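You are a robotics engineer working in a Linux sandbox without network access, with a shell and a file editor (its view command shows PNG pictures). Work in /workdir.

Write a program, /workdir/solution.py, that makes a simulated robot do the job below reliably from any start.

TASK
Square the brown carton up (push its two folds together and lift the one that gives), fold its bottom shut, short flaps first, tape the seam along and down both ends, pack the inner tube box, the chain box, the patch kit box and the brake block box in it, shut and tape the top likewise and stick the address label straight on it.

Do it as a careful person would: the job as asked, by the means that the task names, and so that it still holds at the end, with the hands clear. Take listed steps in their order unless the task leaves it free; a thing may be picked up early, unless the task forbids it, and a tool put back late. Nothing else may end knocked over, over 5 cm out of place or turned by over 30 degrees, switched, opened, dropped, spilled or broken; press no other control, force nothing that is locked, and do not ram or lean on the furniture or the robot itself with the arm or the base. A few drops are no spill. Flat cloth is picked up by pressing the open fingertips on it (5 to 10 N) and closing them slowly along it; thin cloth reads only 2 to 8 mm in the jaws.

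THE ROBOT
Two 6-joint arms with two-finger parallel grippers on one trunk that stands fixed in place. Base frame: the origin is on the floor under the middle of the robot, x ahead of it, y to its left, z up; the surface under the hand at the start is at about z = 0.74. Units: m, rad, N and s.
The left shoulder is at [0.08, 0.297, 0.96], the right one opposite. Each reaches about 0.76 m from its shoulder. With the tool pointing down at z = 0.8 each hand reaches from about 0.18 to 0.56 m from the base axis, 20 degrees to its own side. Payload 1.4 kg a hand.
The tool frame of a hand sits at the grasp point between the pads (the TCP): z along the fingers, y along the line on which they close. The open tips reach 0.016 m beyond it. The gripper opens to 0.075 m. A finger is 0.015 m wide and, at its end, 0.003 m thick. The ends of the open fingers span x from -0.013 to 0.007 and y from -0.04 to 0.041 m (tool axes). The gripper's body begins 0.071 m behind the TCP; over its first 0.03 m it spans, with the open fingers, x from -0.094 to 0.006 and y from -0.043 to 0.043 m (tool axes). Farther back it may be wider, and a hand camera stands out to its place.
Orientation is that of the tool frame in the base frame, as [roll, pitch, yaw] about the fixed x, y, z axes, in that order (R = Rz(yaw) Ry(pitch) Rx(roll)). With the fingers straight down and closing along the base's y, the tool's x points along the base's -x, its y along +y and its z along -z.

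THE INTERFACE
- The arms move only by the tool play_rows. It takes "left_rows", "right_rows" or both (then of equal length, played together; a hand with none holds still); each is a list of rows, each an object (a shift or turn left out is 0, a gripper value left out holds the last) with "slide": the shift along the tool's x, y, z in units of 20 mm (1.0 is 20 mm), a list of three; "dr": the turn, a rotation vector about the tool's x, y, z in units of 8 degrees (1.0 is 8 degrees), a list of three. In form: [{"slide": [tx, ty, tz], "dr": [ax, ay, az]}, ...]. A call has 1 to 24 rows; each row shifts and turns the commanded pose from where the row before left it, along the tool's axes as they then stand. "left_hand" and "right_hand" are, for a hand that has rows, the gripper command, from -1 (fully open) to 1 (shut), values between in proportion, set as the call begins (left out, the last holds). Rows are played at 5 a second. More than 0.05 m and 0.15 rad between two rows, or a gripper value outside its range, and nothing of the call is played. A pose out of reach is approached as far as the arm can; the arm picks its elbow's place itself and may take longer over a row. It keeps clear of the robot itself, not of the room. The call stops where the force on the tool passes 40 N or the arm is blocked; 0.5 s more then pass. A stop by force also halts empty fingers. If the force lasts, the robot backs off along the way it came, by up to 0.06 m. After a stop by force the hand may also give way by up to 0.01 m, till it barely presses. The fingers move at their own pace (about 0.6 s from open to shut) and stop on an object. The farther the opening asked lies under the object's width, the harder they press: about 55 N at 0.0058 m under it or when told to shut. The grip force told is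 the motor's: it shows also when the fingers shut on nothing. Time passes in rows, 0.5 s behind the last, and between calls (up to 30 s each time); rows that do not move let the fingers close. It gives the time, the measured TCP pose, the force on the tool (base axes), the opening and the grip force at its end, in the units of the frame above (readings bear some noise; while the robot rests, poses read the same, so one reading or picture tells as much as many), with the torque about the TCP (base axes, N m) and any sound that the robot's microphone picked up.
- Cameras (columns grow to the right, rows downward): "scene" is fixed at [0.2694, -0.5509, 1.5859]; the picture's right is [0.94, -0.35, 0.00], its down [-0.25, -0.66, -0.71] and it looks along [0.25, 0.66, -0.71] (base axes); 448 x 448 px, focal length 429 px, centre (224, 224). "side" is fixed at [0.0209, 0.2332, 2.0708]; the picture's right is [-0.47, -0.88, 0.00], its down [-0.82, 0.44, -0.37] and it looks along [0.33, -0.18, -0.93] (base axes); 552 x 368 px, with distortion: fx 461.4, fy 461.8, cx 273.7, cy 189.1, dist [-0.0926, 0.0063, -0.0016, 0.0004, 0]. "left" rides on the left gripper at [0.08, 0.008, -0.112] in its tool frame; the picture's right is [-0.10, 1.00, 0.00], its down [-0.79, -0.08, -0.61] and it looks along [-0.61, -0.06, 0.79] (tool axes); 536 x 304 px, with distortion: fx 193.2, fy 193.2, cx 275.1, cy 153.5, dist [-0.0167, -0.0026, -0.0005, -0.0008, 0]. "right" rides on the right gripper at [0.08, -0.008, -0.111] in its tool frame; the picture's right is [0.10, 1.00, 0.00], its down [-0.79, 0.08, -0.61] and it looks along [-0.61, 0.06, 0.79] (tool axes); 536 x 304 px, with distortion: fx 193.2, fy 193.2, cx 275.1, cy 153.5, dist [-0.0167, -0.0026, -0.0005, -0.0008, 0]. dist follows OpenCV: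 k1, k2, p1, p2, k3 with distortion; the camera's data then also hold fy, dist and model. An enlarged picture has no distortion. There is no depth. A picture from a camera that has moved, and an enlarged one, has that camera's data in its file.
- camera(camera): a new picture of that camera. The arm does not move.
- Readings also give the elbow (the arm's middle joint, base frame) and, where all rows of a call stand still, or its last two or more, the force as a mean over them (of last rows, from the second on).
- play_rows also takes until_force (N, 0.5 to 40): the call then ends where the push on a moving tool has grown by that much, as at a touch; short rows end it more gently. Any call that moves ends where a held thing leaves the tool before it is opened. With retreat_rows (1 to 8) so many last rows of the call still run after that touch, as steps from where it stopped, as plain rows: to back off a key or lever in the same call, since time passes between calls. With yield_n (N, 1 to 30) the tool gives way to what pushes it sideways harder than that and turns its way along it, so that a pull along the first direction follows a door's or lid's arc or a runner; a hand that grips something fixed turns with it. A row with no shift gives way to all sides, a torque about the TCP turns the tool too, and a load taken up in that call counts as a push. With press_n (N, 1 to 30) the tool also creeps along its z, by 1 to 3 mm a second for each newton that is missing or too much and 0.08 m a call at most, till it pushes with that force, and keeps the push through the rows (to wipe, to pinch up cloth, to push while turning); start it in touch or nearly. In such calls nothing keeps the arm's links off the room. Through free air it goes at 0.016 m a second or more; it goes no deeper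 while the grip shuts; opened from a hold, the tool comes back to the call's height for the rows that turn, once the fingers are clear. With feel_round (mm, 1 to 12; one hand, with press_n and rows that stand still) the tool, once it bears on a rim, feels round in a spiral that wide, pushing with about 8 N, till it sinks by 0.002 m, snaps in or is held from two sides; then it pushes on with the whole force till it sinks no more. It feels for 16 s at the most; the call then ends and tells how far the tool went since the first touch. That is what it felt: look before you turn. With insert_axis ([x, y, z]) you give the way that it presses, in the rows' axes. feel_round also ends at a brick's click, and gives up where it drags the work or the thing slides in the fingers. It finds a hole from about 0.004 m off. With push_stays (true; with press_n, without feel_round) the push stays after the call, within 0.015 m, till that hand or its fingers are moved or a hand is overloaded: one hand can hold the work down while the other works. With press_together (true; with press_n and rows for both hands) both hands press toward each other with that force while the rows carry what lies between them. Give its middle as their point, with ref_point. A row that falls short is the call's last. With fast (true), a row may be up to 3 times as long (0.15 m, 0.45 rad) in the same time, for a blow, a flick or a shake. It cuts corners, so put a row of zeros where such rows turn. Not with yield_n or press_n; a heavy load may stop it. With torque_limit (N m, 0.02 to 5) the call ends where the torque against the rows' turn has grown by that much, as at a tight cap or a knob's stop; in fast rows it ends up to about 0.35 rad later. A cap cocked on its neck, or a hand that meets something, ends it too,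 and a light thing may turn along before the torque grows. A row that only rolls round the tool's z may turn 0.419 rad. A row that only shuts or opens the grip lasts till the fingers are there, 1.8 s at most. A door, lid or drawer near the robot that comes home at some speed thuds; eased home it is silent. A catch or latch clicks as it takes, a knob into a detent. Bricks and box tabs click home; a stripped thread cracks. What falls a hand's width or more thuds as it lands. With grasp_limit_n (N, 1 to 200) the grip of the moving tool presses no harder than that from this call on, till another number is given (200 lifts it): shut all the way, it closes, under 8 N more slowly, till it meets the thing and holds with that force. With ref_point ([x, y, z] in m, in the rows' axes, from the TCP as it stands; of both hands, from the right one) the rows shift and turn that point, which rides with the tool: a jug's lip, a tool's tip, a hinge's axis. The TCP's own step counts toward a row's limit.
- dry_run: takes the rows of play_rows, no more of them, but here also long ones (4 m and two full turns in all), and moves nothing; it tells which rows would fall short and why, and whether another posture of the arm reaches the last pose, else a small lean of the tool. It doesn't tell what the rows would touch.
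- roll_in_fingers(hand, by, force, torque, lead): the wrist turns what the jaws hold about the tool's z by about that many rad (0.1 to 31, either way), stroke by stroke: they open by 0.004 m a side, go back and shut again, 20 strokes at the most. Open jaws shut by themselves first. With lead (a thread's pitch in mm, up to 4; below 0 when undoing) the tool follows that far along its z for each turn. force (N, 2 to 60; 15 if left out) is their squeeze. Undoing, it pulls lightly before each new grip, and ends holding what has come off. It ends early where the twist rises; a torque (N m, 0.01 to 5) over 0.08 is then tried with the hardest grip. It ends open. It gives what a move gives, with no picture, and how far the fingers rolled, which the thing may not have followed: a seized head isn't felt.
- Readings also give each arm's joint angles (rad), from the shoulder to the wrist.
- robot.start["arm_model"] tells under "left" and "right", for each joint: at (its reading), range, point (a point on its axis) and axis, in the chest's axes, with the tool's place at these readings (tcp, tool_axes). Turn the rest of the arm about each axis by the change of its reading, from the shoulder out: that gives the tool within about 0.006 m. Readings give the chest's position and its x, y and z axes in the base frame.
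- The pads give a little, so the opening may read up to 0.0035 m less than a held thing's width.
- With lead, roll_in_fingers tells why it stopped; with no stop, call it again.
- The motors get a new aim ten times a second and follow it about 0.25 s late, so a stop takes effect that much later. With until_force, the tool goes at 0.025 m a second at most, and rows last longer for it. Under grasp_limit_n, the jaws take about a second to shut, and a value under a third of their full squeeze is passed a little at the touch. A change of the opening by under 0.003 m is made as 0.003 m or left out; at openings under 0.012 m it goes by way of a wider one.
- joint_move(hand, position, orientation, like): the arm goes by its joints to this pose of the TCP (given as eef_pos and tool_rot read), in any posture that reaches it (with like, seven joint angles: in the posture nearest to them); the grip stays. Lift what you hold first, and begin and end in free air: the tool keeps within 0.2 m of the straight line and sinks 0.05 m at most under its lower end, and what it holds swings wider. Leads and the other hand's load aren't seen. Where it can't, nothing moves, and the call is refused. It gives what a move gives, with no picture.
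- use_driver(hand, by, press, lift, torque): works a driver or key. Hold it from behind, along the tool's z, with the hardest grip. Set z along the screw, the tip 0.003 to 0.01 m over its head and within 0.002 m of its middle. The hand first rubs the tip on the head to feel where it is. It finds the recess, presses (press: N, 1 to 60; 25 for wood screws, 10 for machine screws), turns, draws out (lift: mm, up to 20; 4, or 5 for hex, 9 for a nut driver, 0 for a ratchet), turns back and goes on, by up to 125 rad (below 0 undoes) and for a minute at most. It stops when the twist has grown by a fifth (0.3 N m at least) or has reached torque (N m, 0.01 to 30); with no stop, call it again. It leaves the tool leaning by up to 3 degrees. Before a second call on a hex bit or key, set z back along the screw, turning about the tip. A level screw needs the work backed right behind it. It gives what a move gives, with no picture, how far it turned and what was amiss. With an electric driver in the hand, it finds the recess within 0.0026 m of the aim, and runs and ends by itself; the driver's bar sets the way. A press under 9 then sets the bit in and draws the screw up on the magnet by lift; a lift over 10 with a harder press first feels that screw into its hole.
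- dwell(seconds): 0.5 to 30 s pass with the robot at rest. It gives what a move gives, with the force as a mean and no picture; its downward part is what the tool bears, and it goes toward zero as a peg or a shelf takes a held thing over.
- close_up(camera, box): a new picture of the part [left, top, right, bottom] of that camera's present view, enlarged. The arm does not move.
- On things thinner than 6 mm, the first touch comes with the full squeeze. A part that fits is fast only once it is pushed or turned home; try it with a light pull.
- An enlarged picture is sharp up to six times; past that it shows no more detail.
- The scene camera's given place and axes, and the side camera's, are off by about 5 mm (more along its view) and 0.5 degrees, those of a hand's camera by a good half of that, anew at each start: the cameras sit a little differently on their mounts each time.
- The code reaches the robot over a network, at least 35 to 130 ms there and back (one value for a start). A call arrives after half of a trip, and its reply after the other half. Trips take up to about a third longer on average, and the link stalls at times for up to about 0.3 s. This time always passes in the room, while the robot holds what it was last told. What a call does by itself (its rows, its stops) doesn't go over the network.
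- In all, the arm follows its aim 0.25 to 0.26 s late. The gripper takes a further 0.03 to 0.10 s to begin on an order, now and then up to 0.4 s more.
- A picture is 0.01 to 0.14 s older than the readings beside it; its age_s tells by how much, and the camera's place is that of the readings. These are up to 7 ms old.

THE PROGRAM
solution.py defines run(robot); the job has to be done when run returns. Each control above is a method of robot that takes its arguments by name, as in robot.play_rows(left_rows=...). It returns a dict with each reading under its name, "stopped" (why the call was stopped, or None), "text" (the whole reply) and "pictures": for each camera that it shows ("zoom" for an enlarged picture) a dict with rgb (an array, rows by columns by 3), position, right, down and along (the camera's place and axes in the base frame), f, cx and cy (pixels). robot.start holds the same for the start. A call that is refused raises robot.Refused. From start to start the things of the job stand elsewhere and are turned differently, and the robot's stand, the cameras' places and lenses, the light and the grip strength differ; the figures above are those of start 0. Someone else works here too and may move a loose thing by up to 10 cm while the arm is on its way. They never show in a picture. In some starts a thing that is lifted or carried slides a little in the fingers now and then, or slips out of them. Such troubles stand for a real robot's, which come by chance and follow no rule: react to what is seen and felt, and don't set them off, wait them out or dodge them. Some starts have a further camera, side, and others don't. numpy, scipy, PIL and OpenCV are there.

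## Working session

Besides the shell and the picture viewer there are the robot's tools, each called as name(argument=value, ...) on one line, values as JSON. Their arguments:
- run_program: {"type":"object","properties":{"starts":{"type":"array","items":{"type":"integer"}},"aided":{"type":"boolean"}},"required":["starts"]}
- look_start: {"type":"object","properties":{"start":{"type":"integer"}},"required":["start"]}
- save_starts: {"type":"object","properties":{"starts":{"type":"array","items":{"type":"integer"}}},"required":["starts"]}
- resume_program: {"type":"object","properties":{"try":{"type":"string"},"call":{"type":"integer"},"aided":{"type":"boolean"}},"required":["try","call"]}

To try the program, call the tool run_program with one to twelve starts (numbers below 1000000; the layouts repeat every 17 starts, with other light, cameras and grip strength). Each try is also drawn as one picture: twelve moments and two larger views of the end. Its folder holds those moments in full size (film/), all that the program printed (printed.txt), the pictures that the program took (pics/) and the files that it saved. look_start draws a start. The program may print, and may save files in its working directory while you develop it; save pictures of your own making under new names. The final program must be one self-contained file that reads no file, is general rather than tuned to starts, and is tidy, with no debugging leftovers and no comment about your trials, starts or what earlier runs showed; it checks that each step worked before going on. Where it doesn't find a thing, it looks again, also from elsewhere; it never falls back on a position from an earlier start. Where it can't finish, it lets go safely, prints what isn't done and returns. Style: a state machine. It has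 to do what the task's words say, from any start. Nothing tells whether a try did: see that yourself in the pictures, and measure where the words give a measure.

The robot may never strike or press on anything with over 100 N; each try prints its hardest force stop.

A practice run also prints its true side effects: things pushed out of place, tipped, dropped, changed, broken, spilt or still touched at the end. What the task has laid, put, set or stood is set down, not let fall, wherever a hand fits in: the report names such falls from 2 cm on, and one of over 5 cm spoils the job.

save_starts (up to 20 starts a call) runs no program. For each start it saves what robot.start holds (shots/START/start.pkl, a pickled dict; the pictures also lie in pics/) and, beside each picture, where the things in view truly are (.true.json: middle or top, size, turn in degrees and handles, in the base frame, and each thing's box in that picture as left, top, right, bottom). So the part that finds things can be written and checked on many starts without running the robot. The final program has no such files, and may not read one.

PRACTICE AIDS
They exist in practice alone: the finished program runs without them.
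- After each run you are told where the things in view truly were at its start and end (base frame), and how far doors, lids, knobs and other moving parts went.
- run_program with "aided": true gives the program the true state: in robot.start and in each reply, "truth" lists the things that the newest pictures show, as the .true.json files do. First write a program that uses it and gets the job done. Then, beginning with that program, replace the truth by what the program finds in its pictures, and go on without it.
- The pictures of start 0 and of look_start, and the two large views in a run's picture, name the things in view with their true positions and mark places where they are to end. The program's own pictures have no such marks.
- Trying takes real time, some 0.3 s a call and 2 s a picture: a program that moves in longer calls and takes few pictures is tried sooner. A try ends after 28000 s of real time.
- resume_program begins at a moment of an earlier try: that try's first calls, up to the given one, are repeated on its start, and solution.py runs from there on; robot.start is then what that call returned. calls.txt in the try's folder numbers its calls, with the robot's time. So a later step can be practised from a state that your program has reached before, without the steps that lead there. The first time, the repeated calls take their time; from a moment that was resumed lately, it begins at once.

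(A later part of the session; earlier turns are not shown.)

```bash
cd /workdir; cat src/55_eyes.py
```

```text
# ---------------------------------------------------------------- finding things

def alone(block):
    return [block]


def gun_reds(gun):
    """The gun's handle, and its hub as a twelve-sided disc."""
    hub = [Block(ROLL + 0.025 * UP, turn(UP, angle), vec(0.0345, 0.0092, 0.0002)) for angle in range(0, 180, 30)]
    return [moved(part, ORIGIN, gun) for part in hub + [Block(HANDLE, LEVEL, HANDLE_HALF - vec(0.002, 0.0005, 0.001))]]


def box_look(**colours):
    return Look(alone, evidence(white=0, plaster=0, dark=0, **colours), printed=True)


LOOKS = {'carton': Look(Carton.blocks, evidence(card=1, tape=1, dark=0, white=0, red=0, orange=0, yellow=0, green=0, blue=0), True),
         'gun': Look(gun_reds, evidence(red=1, dark=0, white=0, tape=0, orange=0)),
         'sign': Look(alone, evidence(white=1, dark=0, plaster=0, card=0, tape=0)),
         'feeder': Look(alone, evidence(dark=1, white=0)),
         'label': Look(alone, evidence(white=1, plaster=0, dark=-0.5)),
         'table': Look(alone, evidence(**{**dict.fromkeys(PALETTE, 0), 'wood': 1, 'plaster': -1, 'white': -1})),
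         'inner tube box': box_look(blue=1),
         'chain box': box_look(yellow=1, tape=0, card=-0.3),
         'patch kit box': box_look(green=1),
         'brake block box': box_look(orange=1, tape=0.8, red=0, card=0)}

# How freely a thing shifts (m) and turns (degrees) in a fit, and how far it is sought.
ON_TABLE = vec(0.02, 0.02, 0, 0, 0, 8)
GUN_IN_HAND, BOX_IN_HAND = vec(0.005, 0.002, 0.005, 1, 5, 2), vec(0.004, 0.002, 0.004, 0.5, 1, 0.5)
NEARBY, TUMBLED, ANYWHERE = vec(0.13, 0.13, 50), vec(0.13, 0.13, 180), vec(0.33, 0.65, 180)
WORKSPACE = vec(0.42, -0.05, TABLE)
TAPE_GAIN = 0.12    # how much warmer in colour tape is than card, at least
# The spots on the end walls and the seam where tape is looked for, in the lid's frame, and which way each faces.
TAPE_SPOTS = np.array([(along, 0, 0.002) for along in np.linspace(-0.103, 0.103, 21)]
                      + [(side * 0.115, 0, -depth) for side in (-1, 1) for depth in (0.01, 0.02, 0.03, 0.04)])
TAPE_FACES = np.array([UP if z > 0 else np.sign(x) * AHEAD for x, _, z in TAPE_SPOTS])
HALVES = {'feeder': FEEDER_HALF, 'gun': GUN_HALF, **{name: slot.half for name, slot in SLOTS.items()}}


class Sighting(namedtuple('Sighting', 'thing support doubt')):
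    """A pose of a thing, and how much of the pictures speaks for it and against it, in whole views of it."""

    def worth(self):
        return self.support - 2 * self.doubt

    def trusted(self, share=0.6):
        return self.support > 0.25 and self.doubt < share * self.support


def nudged(thing, x):
    """A thing shifted and turned by six numbers; for the carton, nine more bend its corner and its flaps."""
    centre, axes = thing.centre + x[:3], rotation(x[3:6] * DEG) @ thing.axes
    if isinstance(thing, Block):
        return thing._replace(centre=centre, axes=axes)
    corner, *bends = np.r_[x[6:], np.zeros(9)]
    carton = thing.changed(centre, axes, thing.corner + corner)
    return (carton if carton.upper_end() else carton.resting()).changed(
        flaps={key: min(angle + bend, 90 if key[0] in LONG_SIDES else 130) for (key, angle), bend in zip(thing.flaps.items(), bends)})


def scan(look, guess, pictures, reach):
    """The pose, within a reach of the guess, at which a thing and the pixels of its colour overlap best."""
    random = np.random.default_rng(0)
    blocks = look.parts(guess)
    areas = vec(*map(face_area, blocks))
    points = np.array([blocks[i].centre - guess.centre + blocks[i].axes @ (blocks[i].half * np.sin(random.uniform(-1.3, 1.3, 3)))
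                       for i in random.choice(len(blocks), 90, p=areas / areas.sum())])
    moves = random.uniform(-1, 1, (6000, 3)) * reach
    for strictness, step in ((0, 1), (0.5, 0.6), (1, 0.3), (2, 0.15), (2, 0)):
        places = guess.centre + moves[:, None] * vec(1, 1, 0) + points @ turn(UP, -moves[:, 2])
        seen = (picture.evidence_at(places) for picture in pictures)
        votes = sum(np.where(part > 0, part, strictness * part).mean(1) for part in seen)
        if not look.printed:    # other things share the colours of the boxes
            votes += sum(2 * picture.explained(blocks, guess.centre, moves) for picture in pictures)
        moves = np.repeat(moves[np.argsort(-votes)[:30]], 40, 0)
        moves += random.normal(0, step, moves.shape) * np.minimum(reach, (0.012, 0.012, 15))
    return nudged(guess, vec(*moves[0, :2], 0, 0, 0, moves[0, 2]))


def appraise(look, thing, pictures, point):
    """Weigh a pose by the colours within it; since glare washes these out, a clear outline counts as one more view."""
    parts = look.parts(thing)
    support, doubt = sum(picture.agreement(parts, point) for picture in pictures) / max(map(face_area, parts))
    outlined = not look.creased and any(picture.match(parts, 0.003, False).share > 0.75 for picture in pictures)
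    return Sighting(thing, support + outlined, doubt)


def locate(look, guesses, pictures, others, spread, reach):
    """The best sighting of a thing in some pictures: near one of the guesses, or else within reach of them."""
    def refined(guess):
        reaches = (0.022, 0.012, 0.007, 0.004) if look.creased else (0.012, 0.008, 0.005, 0.003)
        x = fit(lambda x: look.parts(nudged(guess, x)), spread, pictures, reaches, look.creased)
        return appraise(look, nudged(guess, x), pictures, guesses[0].centre)

    for picture in pictures:
        picture.attend(look, others)
    near = max(map(refined, guesses), key=Sighting.worth)
    if near.support > 0.5 and near.doubt < 0.02 * near.support:
        return near
    return max([near] + [refined(scan(look, guess, pictures, reach)) for guess in guesses], key=Sighting.worth)


def flat_carton_in(pictures):
    flat = Carton(WORKSPACE, axes_from(AHEAD, LEFT), 2).resting()
    return locate(LOOKS['carton'], [flat], pictures, TRUNK, ON_TABLE, vec(0.25, 0.35, 60)).thing


def play_of(carton):
    """How far the carton's pose, corner and flaps are likely to be from what is expected."""
    if carton.corner < 45:
        return np.r_[ON_TABLE, 6, np.full(8, 0.5)]
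    covered = {end: min(carton.flaps[side, end] for side in LONG_SIDES) > 80 for end in (TOP, BOTTOM)}
    return np.r_[ON_TABLE, 1 if max(carton.flaps.values()) > 80 else 6,
                 [0 if covered[end] and side in SHORT_SIDES or carton.wall(side).axes[2, 0] < -0.95
                  else 12 if end == carton.upper_end() else 4 for side, end in carton.flaps]]


def locate_carton(guesses, pictures, others, reach):
    look, spread = LOOKS['carton'], play_of(guesses[0])
    sighting = locate(look, guesses, pictures, others, spread, reach)
    if sighting.doubt > 0.1 * sighting.support and guesses[0].is_loose() and guesses[0].corner > 45:
        askew = [nudged(guesses[0], np.r_[np.zeros(6), change]) for change in (-30, 25)]
        sighting = max(sighting, locate(look, askew, pictures, others, spread, reach), key=Sighting.worth)
    if sighting.thing.is_shut(58):
        # Tape and print pass for the edge of a raised flap, so only the outline can tell that a flap is up.
        shut = appraise(look, sighting.thing.bent(range(4), 90), pictures, guesses[0].centre)
        if shut.worth() > sighting.worth() - 0.02 * len(pictures) * guesses[0].is_shut():
            return shut
    return sighting


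def slid(hold, x):
    return hold._replace(point=hold.point + hold.axes @ x[:3], axes=hold.axes @ rotation(x[3:] * DEG))


def pose_held(arm, hold, thing):
    return moved(ORIGIN._replace(half=thing.half), Block(*hold[:3]), Block(*arm.measured(hold.at)[:3]))


class Eyes:
    """Takes the pictures, and keeps the world up to date with them."""

    def __init__(self, hands, world):
        self.hands, self.world = hands, world
        data = hands.robot.start['pictures']
        self.cameras = {None: Camera('scene', data['scene']), **{arm: Camera(arm.name, data[arm.name], arm) for arm in hands.arms}}
        self.first = {arm: Picture(camera, data[camera.name], hands) for arm, camera in self.cameras.items()}
        self.learn_tints(self.first.values())
        self.surveyed = False

    def learn_tints(self, pictures):
        for camera in self.cameras.values():
            camera.tint = tint_of(np.vstack([picture.colours[::4, ::4].reshape(-1, 3)
                                             for picture in pictures if picture.camera is camera]))
        for picture in pictures:
            picture.shares = None

    def shoot(self, arm=None):
        camera = self.cameras[arm]
        return Picture(camera, self.hands.robot.camera(camera=camera.name)['pictures'][camera.name], self.hands)

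    def close_up(self, point, radius):
        """An enlarged picture by the scene camera of what lies round a point."""
        whole = self.first[None]
        pixel, depth = whole.project(point)
        half = min(radius * whole.focal[0] / depth, whole.size.min() / 2)
        pixel = np.clip(pixel, half, whole.size - half)
        reply = self.hands.robot.close_up(camera='scene', box=np.r_[pixel - half, pixel + half].astype(int).tolist())
        return Picture(self.cameras[None], reply['pictures']['zoom'], self.hands)

    def viewpoints(self, arm, point, blocks, count, direction=-UP):
        """Aims from which a hand's camera looks at a point, as unlike each other as can be."""
        lens = self.cameras[arm].mount
        index, across, distance = grid(np.arange(len(ATTITUDES)), (-0.45, 0, 0.45), (0.25, 0.33))
        sight = unit(np.outer(across, AHEAD) + vec(0, -0.3, 1)) @ lens.axes.T
        aims = Aim(point, ATTITUDES[index], lens.centre + distance[:, None] * sight)
        aims = pick(aims, dot(aims.axes, sight[:, None]) @ unit(direction) > 0.72)
        blocks = [block._replace(margin=block.margin + 0.01) for block in blocks]
        q, cost = posture_costs(arm, Stage(aims, blocks, 0, self.hands.spheres_of_other(arm)))
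        cost += np.maximum(0.27 - arm.chain(q).position[:, 0], 0) * 50
        q, chosen = q[cost < min(cost.min() + 0.5, TIGHT)], [arm.solve(arm.aim)]
        for _ in range(min(count, len(q))):
            chosen.append(q[np.argmax(np.min([norm((q - other) * LEVERS) for other in chosen], 0))])
        for i in range(1, len(chosen)):
            chosen[i:] = sorted(chosen[i:], key=lambda other: np.abs(other - chosen[i - 1]).max())
        return [arm.aim_of(q) for q in chosen[1:]]

    def calibrate(self, carton, pictures):
        """Find how the arms and cameras are off, from pictures of a carton that lay still; give its pose."""
        def model(x):
            for arm, part in zip(self.hands.arms, x[6:24].reshape(2, 9)):
                taught = arm.joints(vec(0.35, 0.2 * arm.side, 0.85), DOWN)
                arm.offset, arm.shift = part[:6], part[6:] + arm.chain(taught).position - arm.chain(taught + part[:6]).position
            for camera, part in zip(self.cameras.values(), x[24:].reshape(3, 6)):
                camera.error = part
            for picture in pictures:
                picture.place()
            return nudged(carton, x[:6]).blocks()

        arm_spread = np.r_[vec(0.8, 0.6, 0.7, 3, 2, 3) * DEG, 0.004, 0.004, 0.004]
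        scene_spread, hand_spread = np.r_[0.006, 0.006, 0.01, [0.5 * DEG] * 3], np.r_[0.003, 0.003, 0.006, [0.3 * DEG] * 3]
        spread = np.r_[ON_TABLE, arm_spread, arm_spread, scene_spread, hand_spread, hand_spread]
        x = fit(model, spread, pictures, (0.06, 0.045, 0.03, 0.02, 0.012, 0.007, 0.004, 0.003), False)
        model(x)
        for arm in self.hands.arms:
            arm.aim = arm.aim_of(arm.true_joints(arm.wanted - arm.trim))
        return nudged(carton, x[:6])

    def survey(self):
        """Look at the flat carton from many sides, to learn both where things are and how the arms are off."""
        pictures = list(self.first.values())
        for arm in self.hands.arms:
            self.hands.travel(arm, arm.raised(), [block for block in UNSEEN if clearance(*arm.spheres(arm.read), [block]) > 0])
        self.take_in(pictures + self.look_round((2 * flat_carton_in(pictures).centre + WORKSPACE) / 3, UNSEEN, 8))

    def take_in(self, pictures):
        """Calibrate, and find everything; twice over, since things hide each other."""
        things = self.world.things
        self.learn_tints(pictures)
        things['carton'] = self.calibrate(flat_carton_in(pictures), pictures)
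        self.find_table(pictures)
        sign = Block(vec(self.world.table_edge + 0.52, things['carton'].centre[1], TABLE + 0.131), turn(LEFT, 35), SIGN_HALF)
        things['sign'] = self.sight('sign', [sign], pictures, vec(0.07, 0.2, 20)).thing
        for name, half in HALVES.items():
            things[name] = self.sight(name, [Block(WORKSPACE + half[2] * UP, LEVEL, half)], pictures, ANYWHERE).thing
        for name in ('carton', *HALVES):
            self.seek(name, [things[name]], pictures)
        feeder = things['feeder'].centre
        label = self.seek('label', [Block(vec(*feeder[:2], LABEL_HEIGHT), LEVEL, LABEL_HALF)], pictures, vec(0.05, 0.05, 180))
        if (feeder - label.centre) @ label.axes[:, 0] < 0:
            things['label'] = label._replace(axes=turn(UP, 180) @ label.axes)
        self.surveyed = True

    def find_table(self, pictures):
        """Find the table's front edge, and the walls and shelves at its ends, in a map of where wood shows."""
        xs, ys = np.arange(-0.1, 1.2, 0.005), np.arange(-1.1, 0.9, 0.005)
        points = np.stack(np.broadcast_arrays(xs[:, None], ys, TABLE), -1)
        for picture in pictures:
            picture.attend(LOOKS['table'], self.world.carton.blocks() + TRUNK)
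        seen = np.array([picture.evidence_at(points) for picture in pictures])
        wood = seen.sum(0) / (np.abs(seen).sum(0) + 1)
        sums = cv2.matchTemplate(np.float32(wood), np.ones(np.rint(TABLE_SIZE / 0.005).astype(int), np.float32), cv2.TM_CCORR)
        front, right = np.unravel_index(sums.argmax(), sums.shape)
        self.world.table_edge = xs[front]
        self.world.walls = [Block(vec(0, ys[right] + beyond, 1), LEVEL, vec(1.5, 0.1, 1), margin)
                            for beyond, margin in ((-0.1, 0), (TABLE_SIZE[1] + 0.1, 0.04))]

    def look_round(self, point, blocks, count):
        """Pictures of what lies round a point, from several places by each hand that is free; it ends raised."""
        hands, pictures = self.hands, []
        hands.travel(hands.right, hands.right.raised(), blocks)
        for arm in [arm for arm in hands.arms if not arm.aim.force.any()]:
            for i, aim in enumerate(self.viewpoints(arm, point, blocks, count)):
                hands.travel(arm, aim, blocks, rest=1)
                pictures += [self.shoot(arm)] + [self.close_up(point, 0.3) for _ in range(i % 4 == 0)]
            hands.travel(arm, arm.raised(), blocks)
        return pictures + [self.shoot()]

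    def glance(self, point, radius):
        """Pictures of what lies round a point, by the cameras that have it in view from where they are."""
        pictures = [self.close_up(point, radius)]
        for arm in self.hands.arms:
            lens = moved(self.cameras[arm].mount, ORIGIN, Block(*arm.measured()[:3]))
            x, y, z = (point - lens.centre) @ lens.axes
            if max(abs(x) - 1.4 * z, abs(y) - 0.8 * z) < radius / 3:
                pictures.append(self.shoot(arm))
        return pictures

    def sight(self, name, guesses, pictures, reach=NEARBY):
        others = self.world.screens(name, *['carton'] * (name == 'label'))
        if name == 'carton':
            return locate_carton(guesses, pictures, others, reach)
        return locate(LOOKS[name], guesses, pictures, others, ON_TABLE, reach)

    def find(self, name, *expected):
        """Find a thing where it is expected or was last seen, or near there, without moving."""
        guesses = expected or [self.world.things[name]]
        sighting = self.sight(name, guesses, self.glance(guesses[0].centre, 0.28 if name in ('carton', 'gun') else 0.17))
        surprise = name == 'carton' and min(apart(guess, sighting.thing) for guess in guesses) > 0.03
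        if not sighting.trusted(0.15 if surprise else 0.6):
            raise Trouble(f'the {name} is not to be seen')
        self.world.things[name] = sighting.thing
        return sighting.thing

    def confirm(self, expected, within=0.025):
        """Find the carton after work that should have left it in its place."""
        carton = self.find('carton', expected)
        if apart(carton, expected) > within:
            raise Trouble('the carton did not stay in its place')
        return carton

    def find_held(self, arm, name, hold, thing):
        """A hold as the pictures show it: the thing may have shifted and turned between the pads."""
        def parts(guess):
            return LOOKS[name].parts(pose_held(arm, guess, thing))

        def refined(guess):
            found = slid(guess, fit(lambda x: parts(slid(guess, x)), spread, pictures, (0.012, 0.008, 0.005, 0.003), False))
            return Sighting(found, *sum(picture.agreement(parts(found), centre) for picture in pictures))

        spread, angles = (GUN_IN_HAND, (0, -26, -13, 13, 26)) if name == 'gun' else (BOX_IN_HAND, (0,))
        centre = pose_held(arm, hold, thing).centre
        pictures = [self.shoot(arm)] if name == 'gun' else self.glance(centre, 2 * thing.half[0])
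        for picture in pictures:
            picture.attend(LOOKS[name], self.world.screens())
        near, *turned = (refined(slid(hold, vec(0, 0, 0, 0, angle, 0))) for angle in angles)
        return max([near._replace(support=1.05 * near.support)] + turned, key=Sighting.worth).thing

    def tape_gains(self, picture):
        """By how much the spots that are to be taped are warmer in colour than the card beside them."""
        lid = self.world.carton.lid()
        points = lid.centre + (TAPE_SPOTS[:, None] + np.outer((-0.05, -0.008, 0.008, 0.05), LEFT)) @ lid.axes.T
        facing = dot(unit(picture.pose.centre - points), (TAPE_FACES @ lid.axes.T)[:, None])
        picture.attend(LOOKS['carton'], self.world.screens('carton'))
        pixels, depth = picture.project(points)
        warmth = picture.sample(picture.colours[..., 0], pixels) - picture.camera.tint[0]
        warmth = np.where(picture.shows(pixels, depth) & (facing > 0.25), np.maximum(warmth, -0.15), np.nan)
        return np.nan_to_num(warmth[:, 1:3].min(1) - np.fmax(warmth[:, 0], warmth[:, 3]))

    def tape_shows(self):
        """At which of its spots tape is to be seen; the hands look where need be, clear of flaps that may have risen."""
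        hands, carton = self.hands, self.world.carton
        blocks = self.world.everything() + sprung_back(carton).blocks()
        shows = self.tape_gains(self.close_up(carton.centre, 0.2)) > TAPE_GAIN
        for arm in hands.arms:
            out = arm.side * carton.along()
            for aim in self.viewpoints(arm, carton.lid().centre + LENGTH / 2 * out, blocks, 3, -out - 0.8 * UP):
                if not shows.all():
                    hands.travel(arm, aim, blocks, rest=1)
                    shows |= self.tape_gains(self.shoot(arm)) > TAPE_GAIN
            hands.travel(arm, arm.raised(), blocks)
        return shows

    def seek(self, name, guesses, pictures, reach=NEARBY):
        """Find a thing in these pictures; failing that, look from above where it was, then all over the table."""
        sighting = self.sight(name, guesses, pictures, reach)
        for point in (guesses[0].centre, WORKSPACE + 0.3 * LEFT, WORKSPACE - 0.3 * LEFT):
            if not sighting.trusted():
                pictures = self.look_round(point, self.world.everything(), 2)
                sighting = self.sight(name, [nudged(guess, np.r_[(point - guess.centre)[:2], np.zeros(4)]) for guess in guesses],
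                                      pictures, reach + vec(0.12, 0.12, 0))
        if not sighting.trusted():
            raise Trouble(f'the {name} is nowhere to be found')
        self.world.things[name] = sighting.thing
        return sighting.thing
```

```bash
sleep 240; cat /tmp/mockall.txt; ls -la /tmp/m | head -30
```

```text
total 72
drwxr-xr-x 2 agent agent 4096 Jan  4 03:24 .
drwxrwxrwt 7 root  root  4096 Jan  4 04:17 ..
-rw-r--r-- 1 agent agent 2996 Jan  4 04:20 0.txt
-rw-r--r-- 1 agent agent 2825 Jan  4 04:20 1.txt
-rw-r--r-- 1 agent agent 2744 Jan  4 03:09 10.txt
-rw-r--r-- 1 agent agent 3003 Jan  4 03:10 11.txt
-rw-r--r-- 1 agent agent 2746 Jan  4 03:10 12.txt
-rw-r--r-- 1 agent agent 2742 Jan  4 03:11 13.txt
-rw-r--r-- 1 agent agent 3026 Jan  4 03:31 14.txt
-rw-r--r-- 1 agent agent 2913 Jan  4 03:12 15.txt
-rw-r--r-- 1 agent agent 2917 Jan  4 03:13 16.txt
-rw-r--r-- 1 agent agent 2831 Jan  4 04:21 2.txt
-rw-r--r-- 1 agent agent    0 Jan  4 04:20 3.txt
-rw-r--r-- 1 agent agent 2827 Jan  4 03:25 31.txt
-rw-r--r-- 1 agent agent 2999 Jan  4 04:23 4.txt
-rw-r--r-- 1 agent agent 2659 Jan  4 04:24 5.txt
-rw-r--r-- 1 agent agent 3054 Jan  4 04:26 6.txt
-rw-r--r-- 1 agent agent 2915 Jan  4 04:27 7.txt
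-rw-r--r-- 1 agent agent 3102 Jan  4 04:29 8.txt
-rw-r--r-- 1 agent agent    0 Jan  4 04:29 9.txt
```

```bash
cd /workdir; ps aux | grep mock | grep -v grep | cut -c1-150; cat tools/mock.py | head -120
```

```text
agent     8421  0.0  0.1   5260  4212 ?        S    04:18   0:00 /bin/bash tools/mockall.sh
agent     8427  0.0  0.0   3660  2408 ?        S    04:18   0:00 xargs -P2 -I{} sh -c LAY={} python3 tools/mock.py $(({}%17)) > /tmp/m/{}.txt 2>&1
agent     8498  0.0  0.1   5260  4200 ?        S    04:20   0:00 sh -c LAY=3 python3 tools/mock.py $((3%17)) > /tmp/m/3.txt 2>&1
agent     8566  0.0  0.1   5260  4256 ?        S    04:31   0:00 sh -c LAY=10 python3 tools/mock.py $((10%17)) > /tmp/m/10.txt 2>&1
"runs solution.py against an ideal robot without physics: tools/mock.py state.pkl|start"
import sys,os,pickle,time; sys.path.insert(0,'/workdir')
import solution as S
from solution import *
import __main__
arg=sys.argv[1]
if arg.isdigit(): st=pickle.load(open('/workdir/shots/%s/start.pkl'%arg,'rb'))
else:
    d=load_state(os.path.abspath(arg)); st=d['last'] if 'last' in d else d['H'].reply
os.chdir('/tmp'); open('log.txt','w')
RG=np.random.default_rng(int(os.environ.get('LAY',0)))
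class R:
    class Refused(Exception): pass
    def __init__(s):
        s.start=s.last=dict(st); s.rows=0; s.calls=0
        s.pose={h:(np.array(st[h+'_eef_pos']),Rotation.from_euler('xyz',st[h+'_tool_rot']).as_matrix()) for h in('left','right')}
        if not arg.isdigit():
            if 'sent' in d: s.pose=dict(d['sent'])
            else: s.pose={a.name:a.chain(a.sent)[:2] for a in d['H'].arms}
    def play_rows(s,**k):
        r=dict(s.last); r['stopped']=None; r['text']=''; s.calls+=1; s.rows+=max(len(k.get(h+'_rows',[])) for h in s.pose)
        cut=None
        for h in s.pose:
            for w in k.get(h+'_rows',[]):
                if norm(vec(*w['slide']))*.02>.05 or norm(vec(*w['dr']))*8*DEG>.15: raise s.Refused('row too long')
        if RG.random()<float(os.environ.get('FAULT',0)) and s.calls>8: cut=RG.integers(0,max(len(k.get(h+'_rows',[])) for h in s.pose)+1); r['stopped']='injected'
        for h in s.pose:
            p,A=s.pose[h]
            for w in k.get(h+'_rows',[])[:cut]:
                assert norm(vec(*w['slide']))*.02<=.05 and norm(vec(*w['dr']))*8*DEG<=.15,w
                p=p+A@vec(*w['slide'])*.02; A=A@rotation(vec(*w['dr'])*8*DEG)
            s.pose[h]=p,A; r[h+'_eef_pos']=p; r[h+'_tool_rot']=Rotation.from_matrix(A).as_euler('xyz')
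            if h+'_hand' in k: r[h+'_gripper_width']=(1-k[h+'_hand'])/2*.075
        s.last=r; return r
    def dwell(s,**k): return s.last
    camera=joint_move=dwell
    def close_up(s,**k): return {**s.last,"pictures":{"zoom":st["pictures"]["scene"]}}
for n in('look','zoom','save'): setattr(Dev,n,lambda *a,**k:None)
S.TRIES*=1+9*('FAULT' in os.environ); S.log=print; S.MOCK=True
r=R(); t=time.time(); run(r); print('mock ok: %d calls %d rows ~%.0f s, cpu %.1f'%(r.calls,r.rows,r.rows*.2+r.calls*.7,time.time()-t))
```

```bash
cd /workdir; kill -INT 8499; sleep 2; tail -40 /tmp/m/3.txt | cut -c1-160
```

```text
(no output)
```

```bash
cd /workdir; sleep 3; ps aux | grep 8499 | grep -v grep | cut -c1-100; kill 8499; sleep 1; tail -5 /tmp/m/3.txt | cut -c1-160; export OMP_NUM_THREADS=1; LAY=3 timeout 150 python3 -u tools/mock.py 3 2>&1 | cut -c1-150 | tail -30
```

```text
=== #0 survey t=0 cpu=0 
=== #2 lay_gun_ready t=0 cpu=0 0.450 -0.170 0.746 u90 z0.00 th2 
=== #26 open_up t=0 cpu=2 0.450 -0.170 0.746 u90 z0.00 th2 
=== #55 square_up t=0 cpu=4 0.390 -0.179 0.780 u90 z0.00 th27 
=== #67 stand_up t=0 cpu=5 0.390 -0.119 0.823 u90 z0.00 th82 
```

```bash
cd /workdir; export OMP_NUM_THREADS=1; cat > /tmp/fh.py <<'E'
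import faulthandler,sys,runpy
faulthandler.dump_traceback_later(45,repeat=True)
sys.argv=['tools/mock.py','3']; runpy.run_path('tools/mock.py',run_name='__main__')
E
LAY=3 timeout 100 python3 -u /tmp/fh.py 2>&1 | cut -c1-150 | grep -v runpy | tail -44; grep -n "def strain" -B22 -A14 src/35_holds.py
```

```text
Timeout (0:00:45)!
Thread 0x00007f90e00a2780 (most recent call first):
  File "/workdir/solution.py", line 511 in clearance
  File "/workdir/solution.py", line 520 in room_of
  File "/workdir/solution.py", line 587 in posture_costs
  File "/workdir/solution.py", line 598 in choose
  File "/workdir/solution.py", line 2894 in choose
  File "/workdir/solution.py", line 979 in brace_plan
  File "/workdir/solution.py", line 1044 in <lambda>
  File "/workdir/solution.py", line 635 in search
  File "/workdir/solution.py", line 1044 in taping_plan
  File "/workdir/solution.py", line 1225 in <lambda>
  File "/workdir/solution.py", line 1213 in strain
  File "/workdir/solution.py", line 2372 in rate
  File "/workdir/solution.py", line 635 in search
  File "/workdir/solution.py", line 2374 in work_place
  File "/workdir/solution.py", line 2393 in stand_up
  File "/workdir/solution.py", line 2029 in attempt
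  File "/workdir/solution.py", line 3023 in drive
  File "/workdir/solution.py", line 3040 in run
  File "tools/mock.py", line 40 in <module>
  File "/tmp/fh.py", line 3 in <module>
Timeout (0:00:45)!
Thread 0x00007f90e00a2780 (most recent call first):
  File "/workdir/solution.py", line 511 in clearance
  File "/workdir/solution.py", line 520 in room_of
  File "/workdir/solution.py", line 587 in posture_costs
  File "/workdir/solution.py", line 598 in choose
  File "/workdir/solution.py", line 2894 in choose
  File "/workdir/solution.py", line 979 in brace_plan
  File "/workdir/solution.py", line 1044 in <lambda>
  File "/workdir/solution.py", line 635 in search
  File "/workdir/solution.py", line 1044 in taping_plan
  File "/workdir/solution.py", line 1225 in <lambda>
  File "/workdir/solution.py", line 1213 in strain
  File "/workdir/solution.py", line 2372 in rate
  File "/workdir/solution.py", line 635 in search
  File "/workdir/solution.py", line 2374 in work_place
  File "/workdir/solution.py", line 2393 in stand_up
  File "/workdir/solution.py", line 2029 in attempt
  File "/workdir/solution.py", line 3023 in drive
  File "/workdir/solution.py", line 3040 in run
  File "tools/mock.py", line 40 in <module>
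  File "/tmp/fh.py", line 3 in <module>
511-def laying_plan(world, arms, carton, hold):
512-    """The way on which the left hand lays the label, with room for the right one to hold it down."""
513-    (left, right), label = map(copy, arms), label_place(carton)
514-    left.unload()
515-    way = [label_aim(label, hold, *place) for place in LABEL_DOWN + LABEL_AWAY]
516-    blocks = world.around() + [block._replace(margin=-0.005) for block in carton.bent(range(4), 90).blocks()]
517-    return way, way_cost(left, way, blocks, 0) + dab_plan(world, right, label, 0.035, swept(left, way[4:5], 0))[1]
518-
519-
520-def peeling_plan(world, arms, carton):
521-    """A hold with which the label can also be laid, and the way that takes it off the feeder."""
522-    label, options = world.things['label'], []
523-    blocks = [TABLE_TOP, world.things['feeder']._replace(margin=-0.008)] + world.all_but('label', 'feeder', 'carton')
524-    pitch, rise = grid((10, 15, 20, 25, 30, 35), (27, 50, 75))
525-    for slant in range(-30, 31, 10):
526-        places = (-0.035, 0), (0, 0), (-0.11 * np.cos(rise * DEG), 0.11 * np.sin(rise * DEG))
527-        way, cost = choose(arms[0], [Stage(label_aim(label, label_hold(slant), *place, pitch), blocks + carton.blocks(),
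528-                                           np.abs(pitch - 25) / 20 + rise / 100) for place in places], 0.02, rigid=True)
529-        options.append(((label_hold(slant), way), cost + abs(slant - 10) / 20))
530-    return search(options, lambda option: (option, laying_plan(world, arms, carton, option[0])[1]), 3)
531-
532-
533:def strain(steps):
534-    """What those of some steps cost together that are a tight fit or worse; each step is a function that gives its cost."""
535-    total = 0
536-    for step in steps:
537-        cost = total < UNFIT and step()
538-        total += cost * (cost >= TIGHT)
539-    return total
540-
541-
542-def work_left(world, arms, carton, boxes, shut):
543-    """The steps that are left to do on the standing carton, where it stands."""
544-    (left, right), carton = arms, carton.squared().bent(range(4), 0)
545-    steps = [lambda name=name: slot_costs(world, packer_of(arms, name), carton, name).min() for name in boxes]
546-    if shut and 'label' in world.things:
547-        steps += [lambda: peeling_plan(world, arms, carton.bent(range(4), 90))[1]]
```

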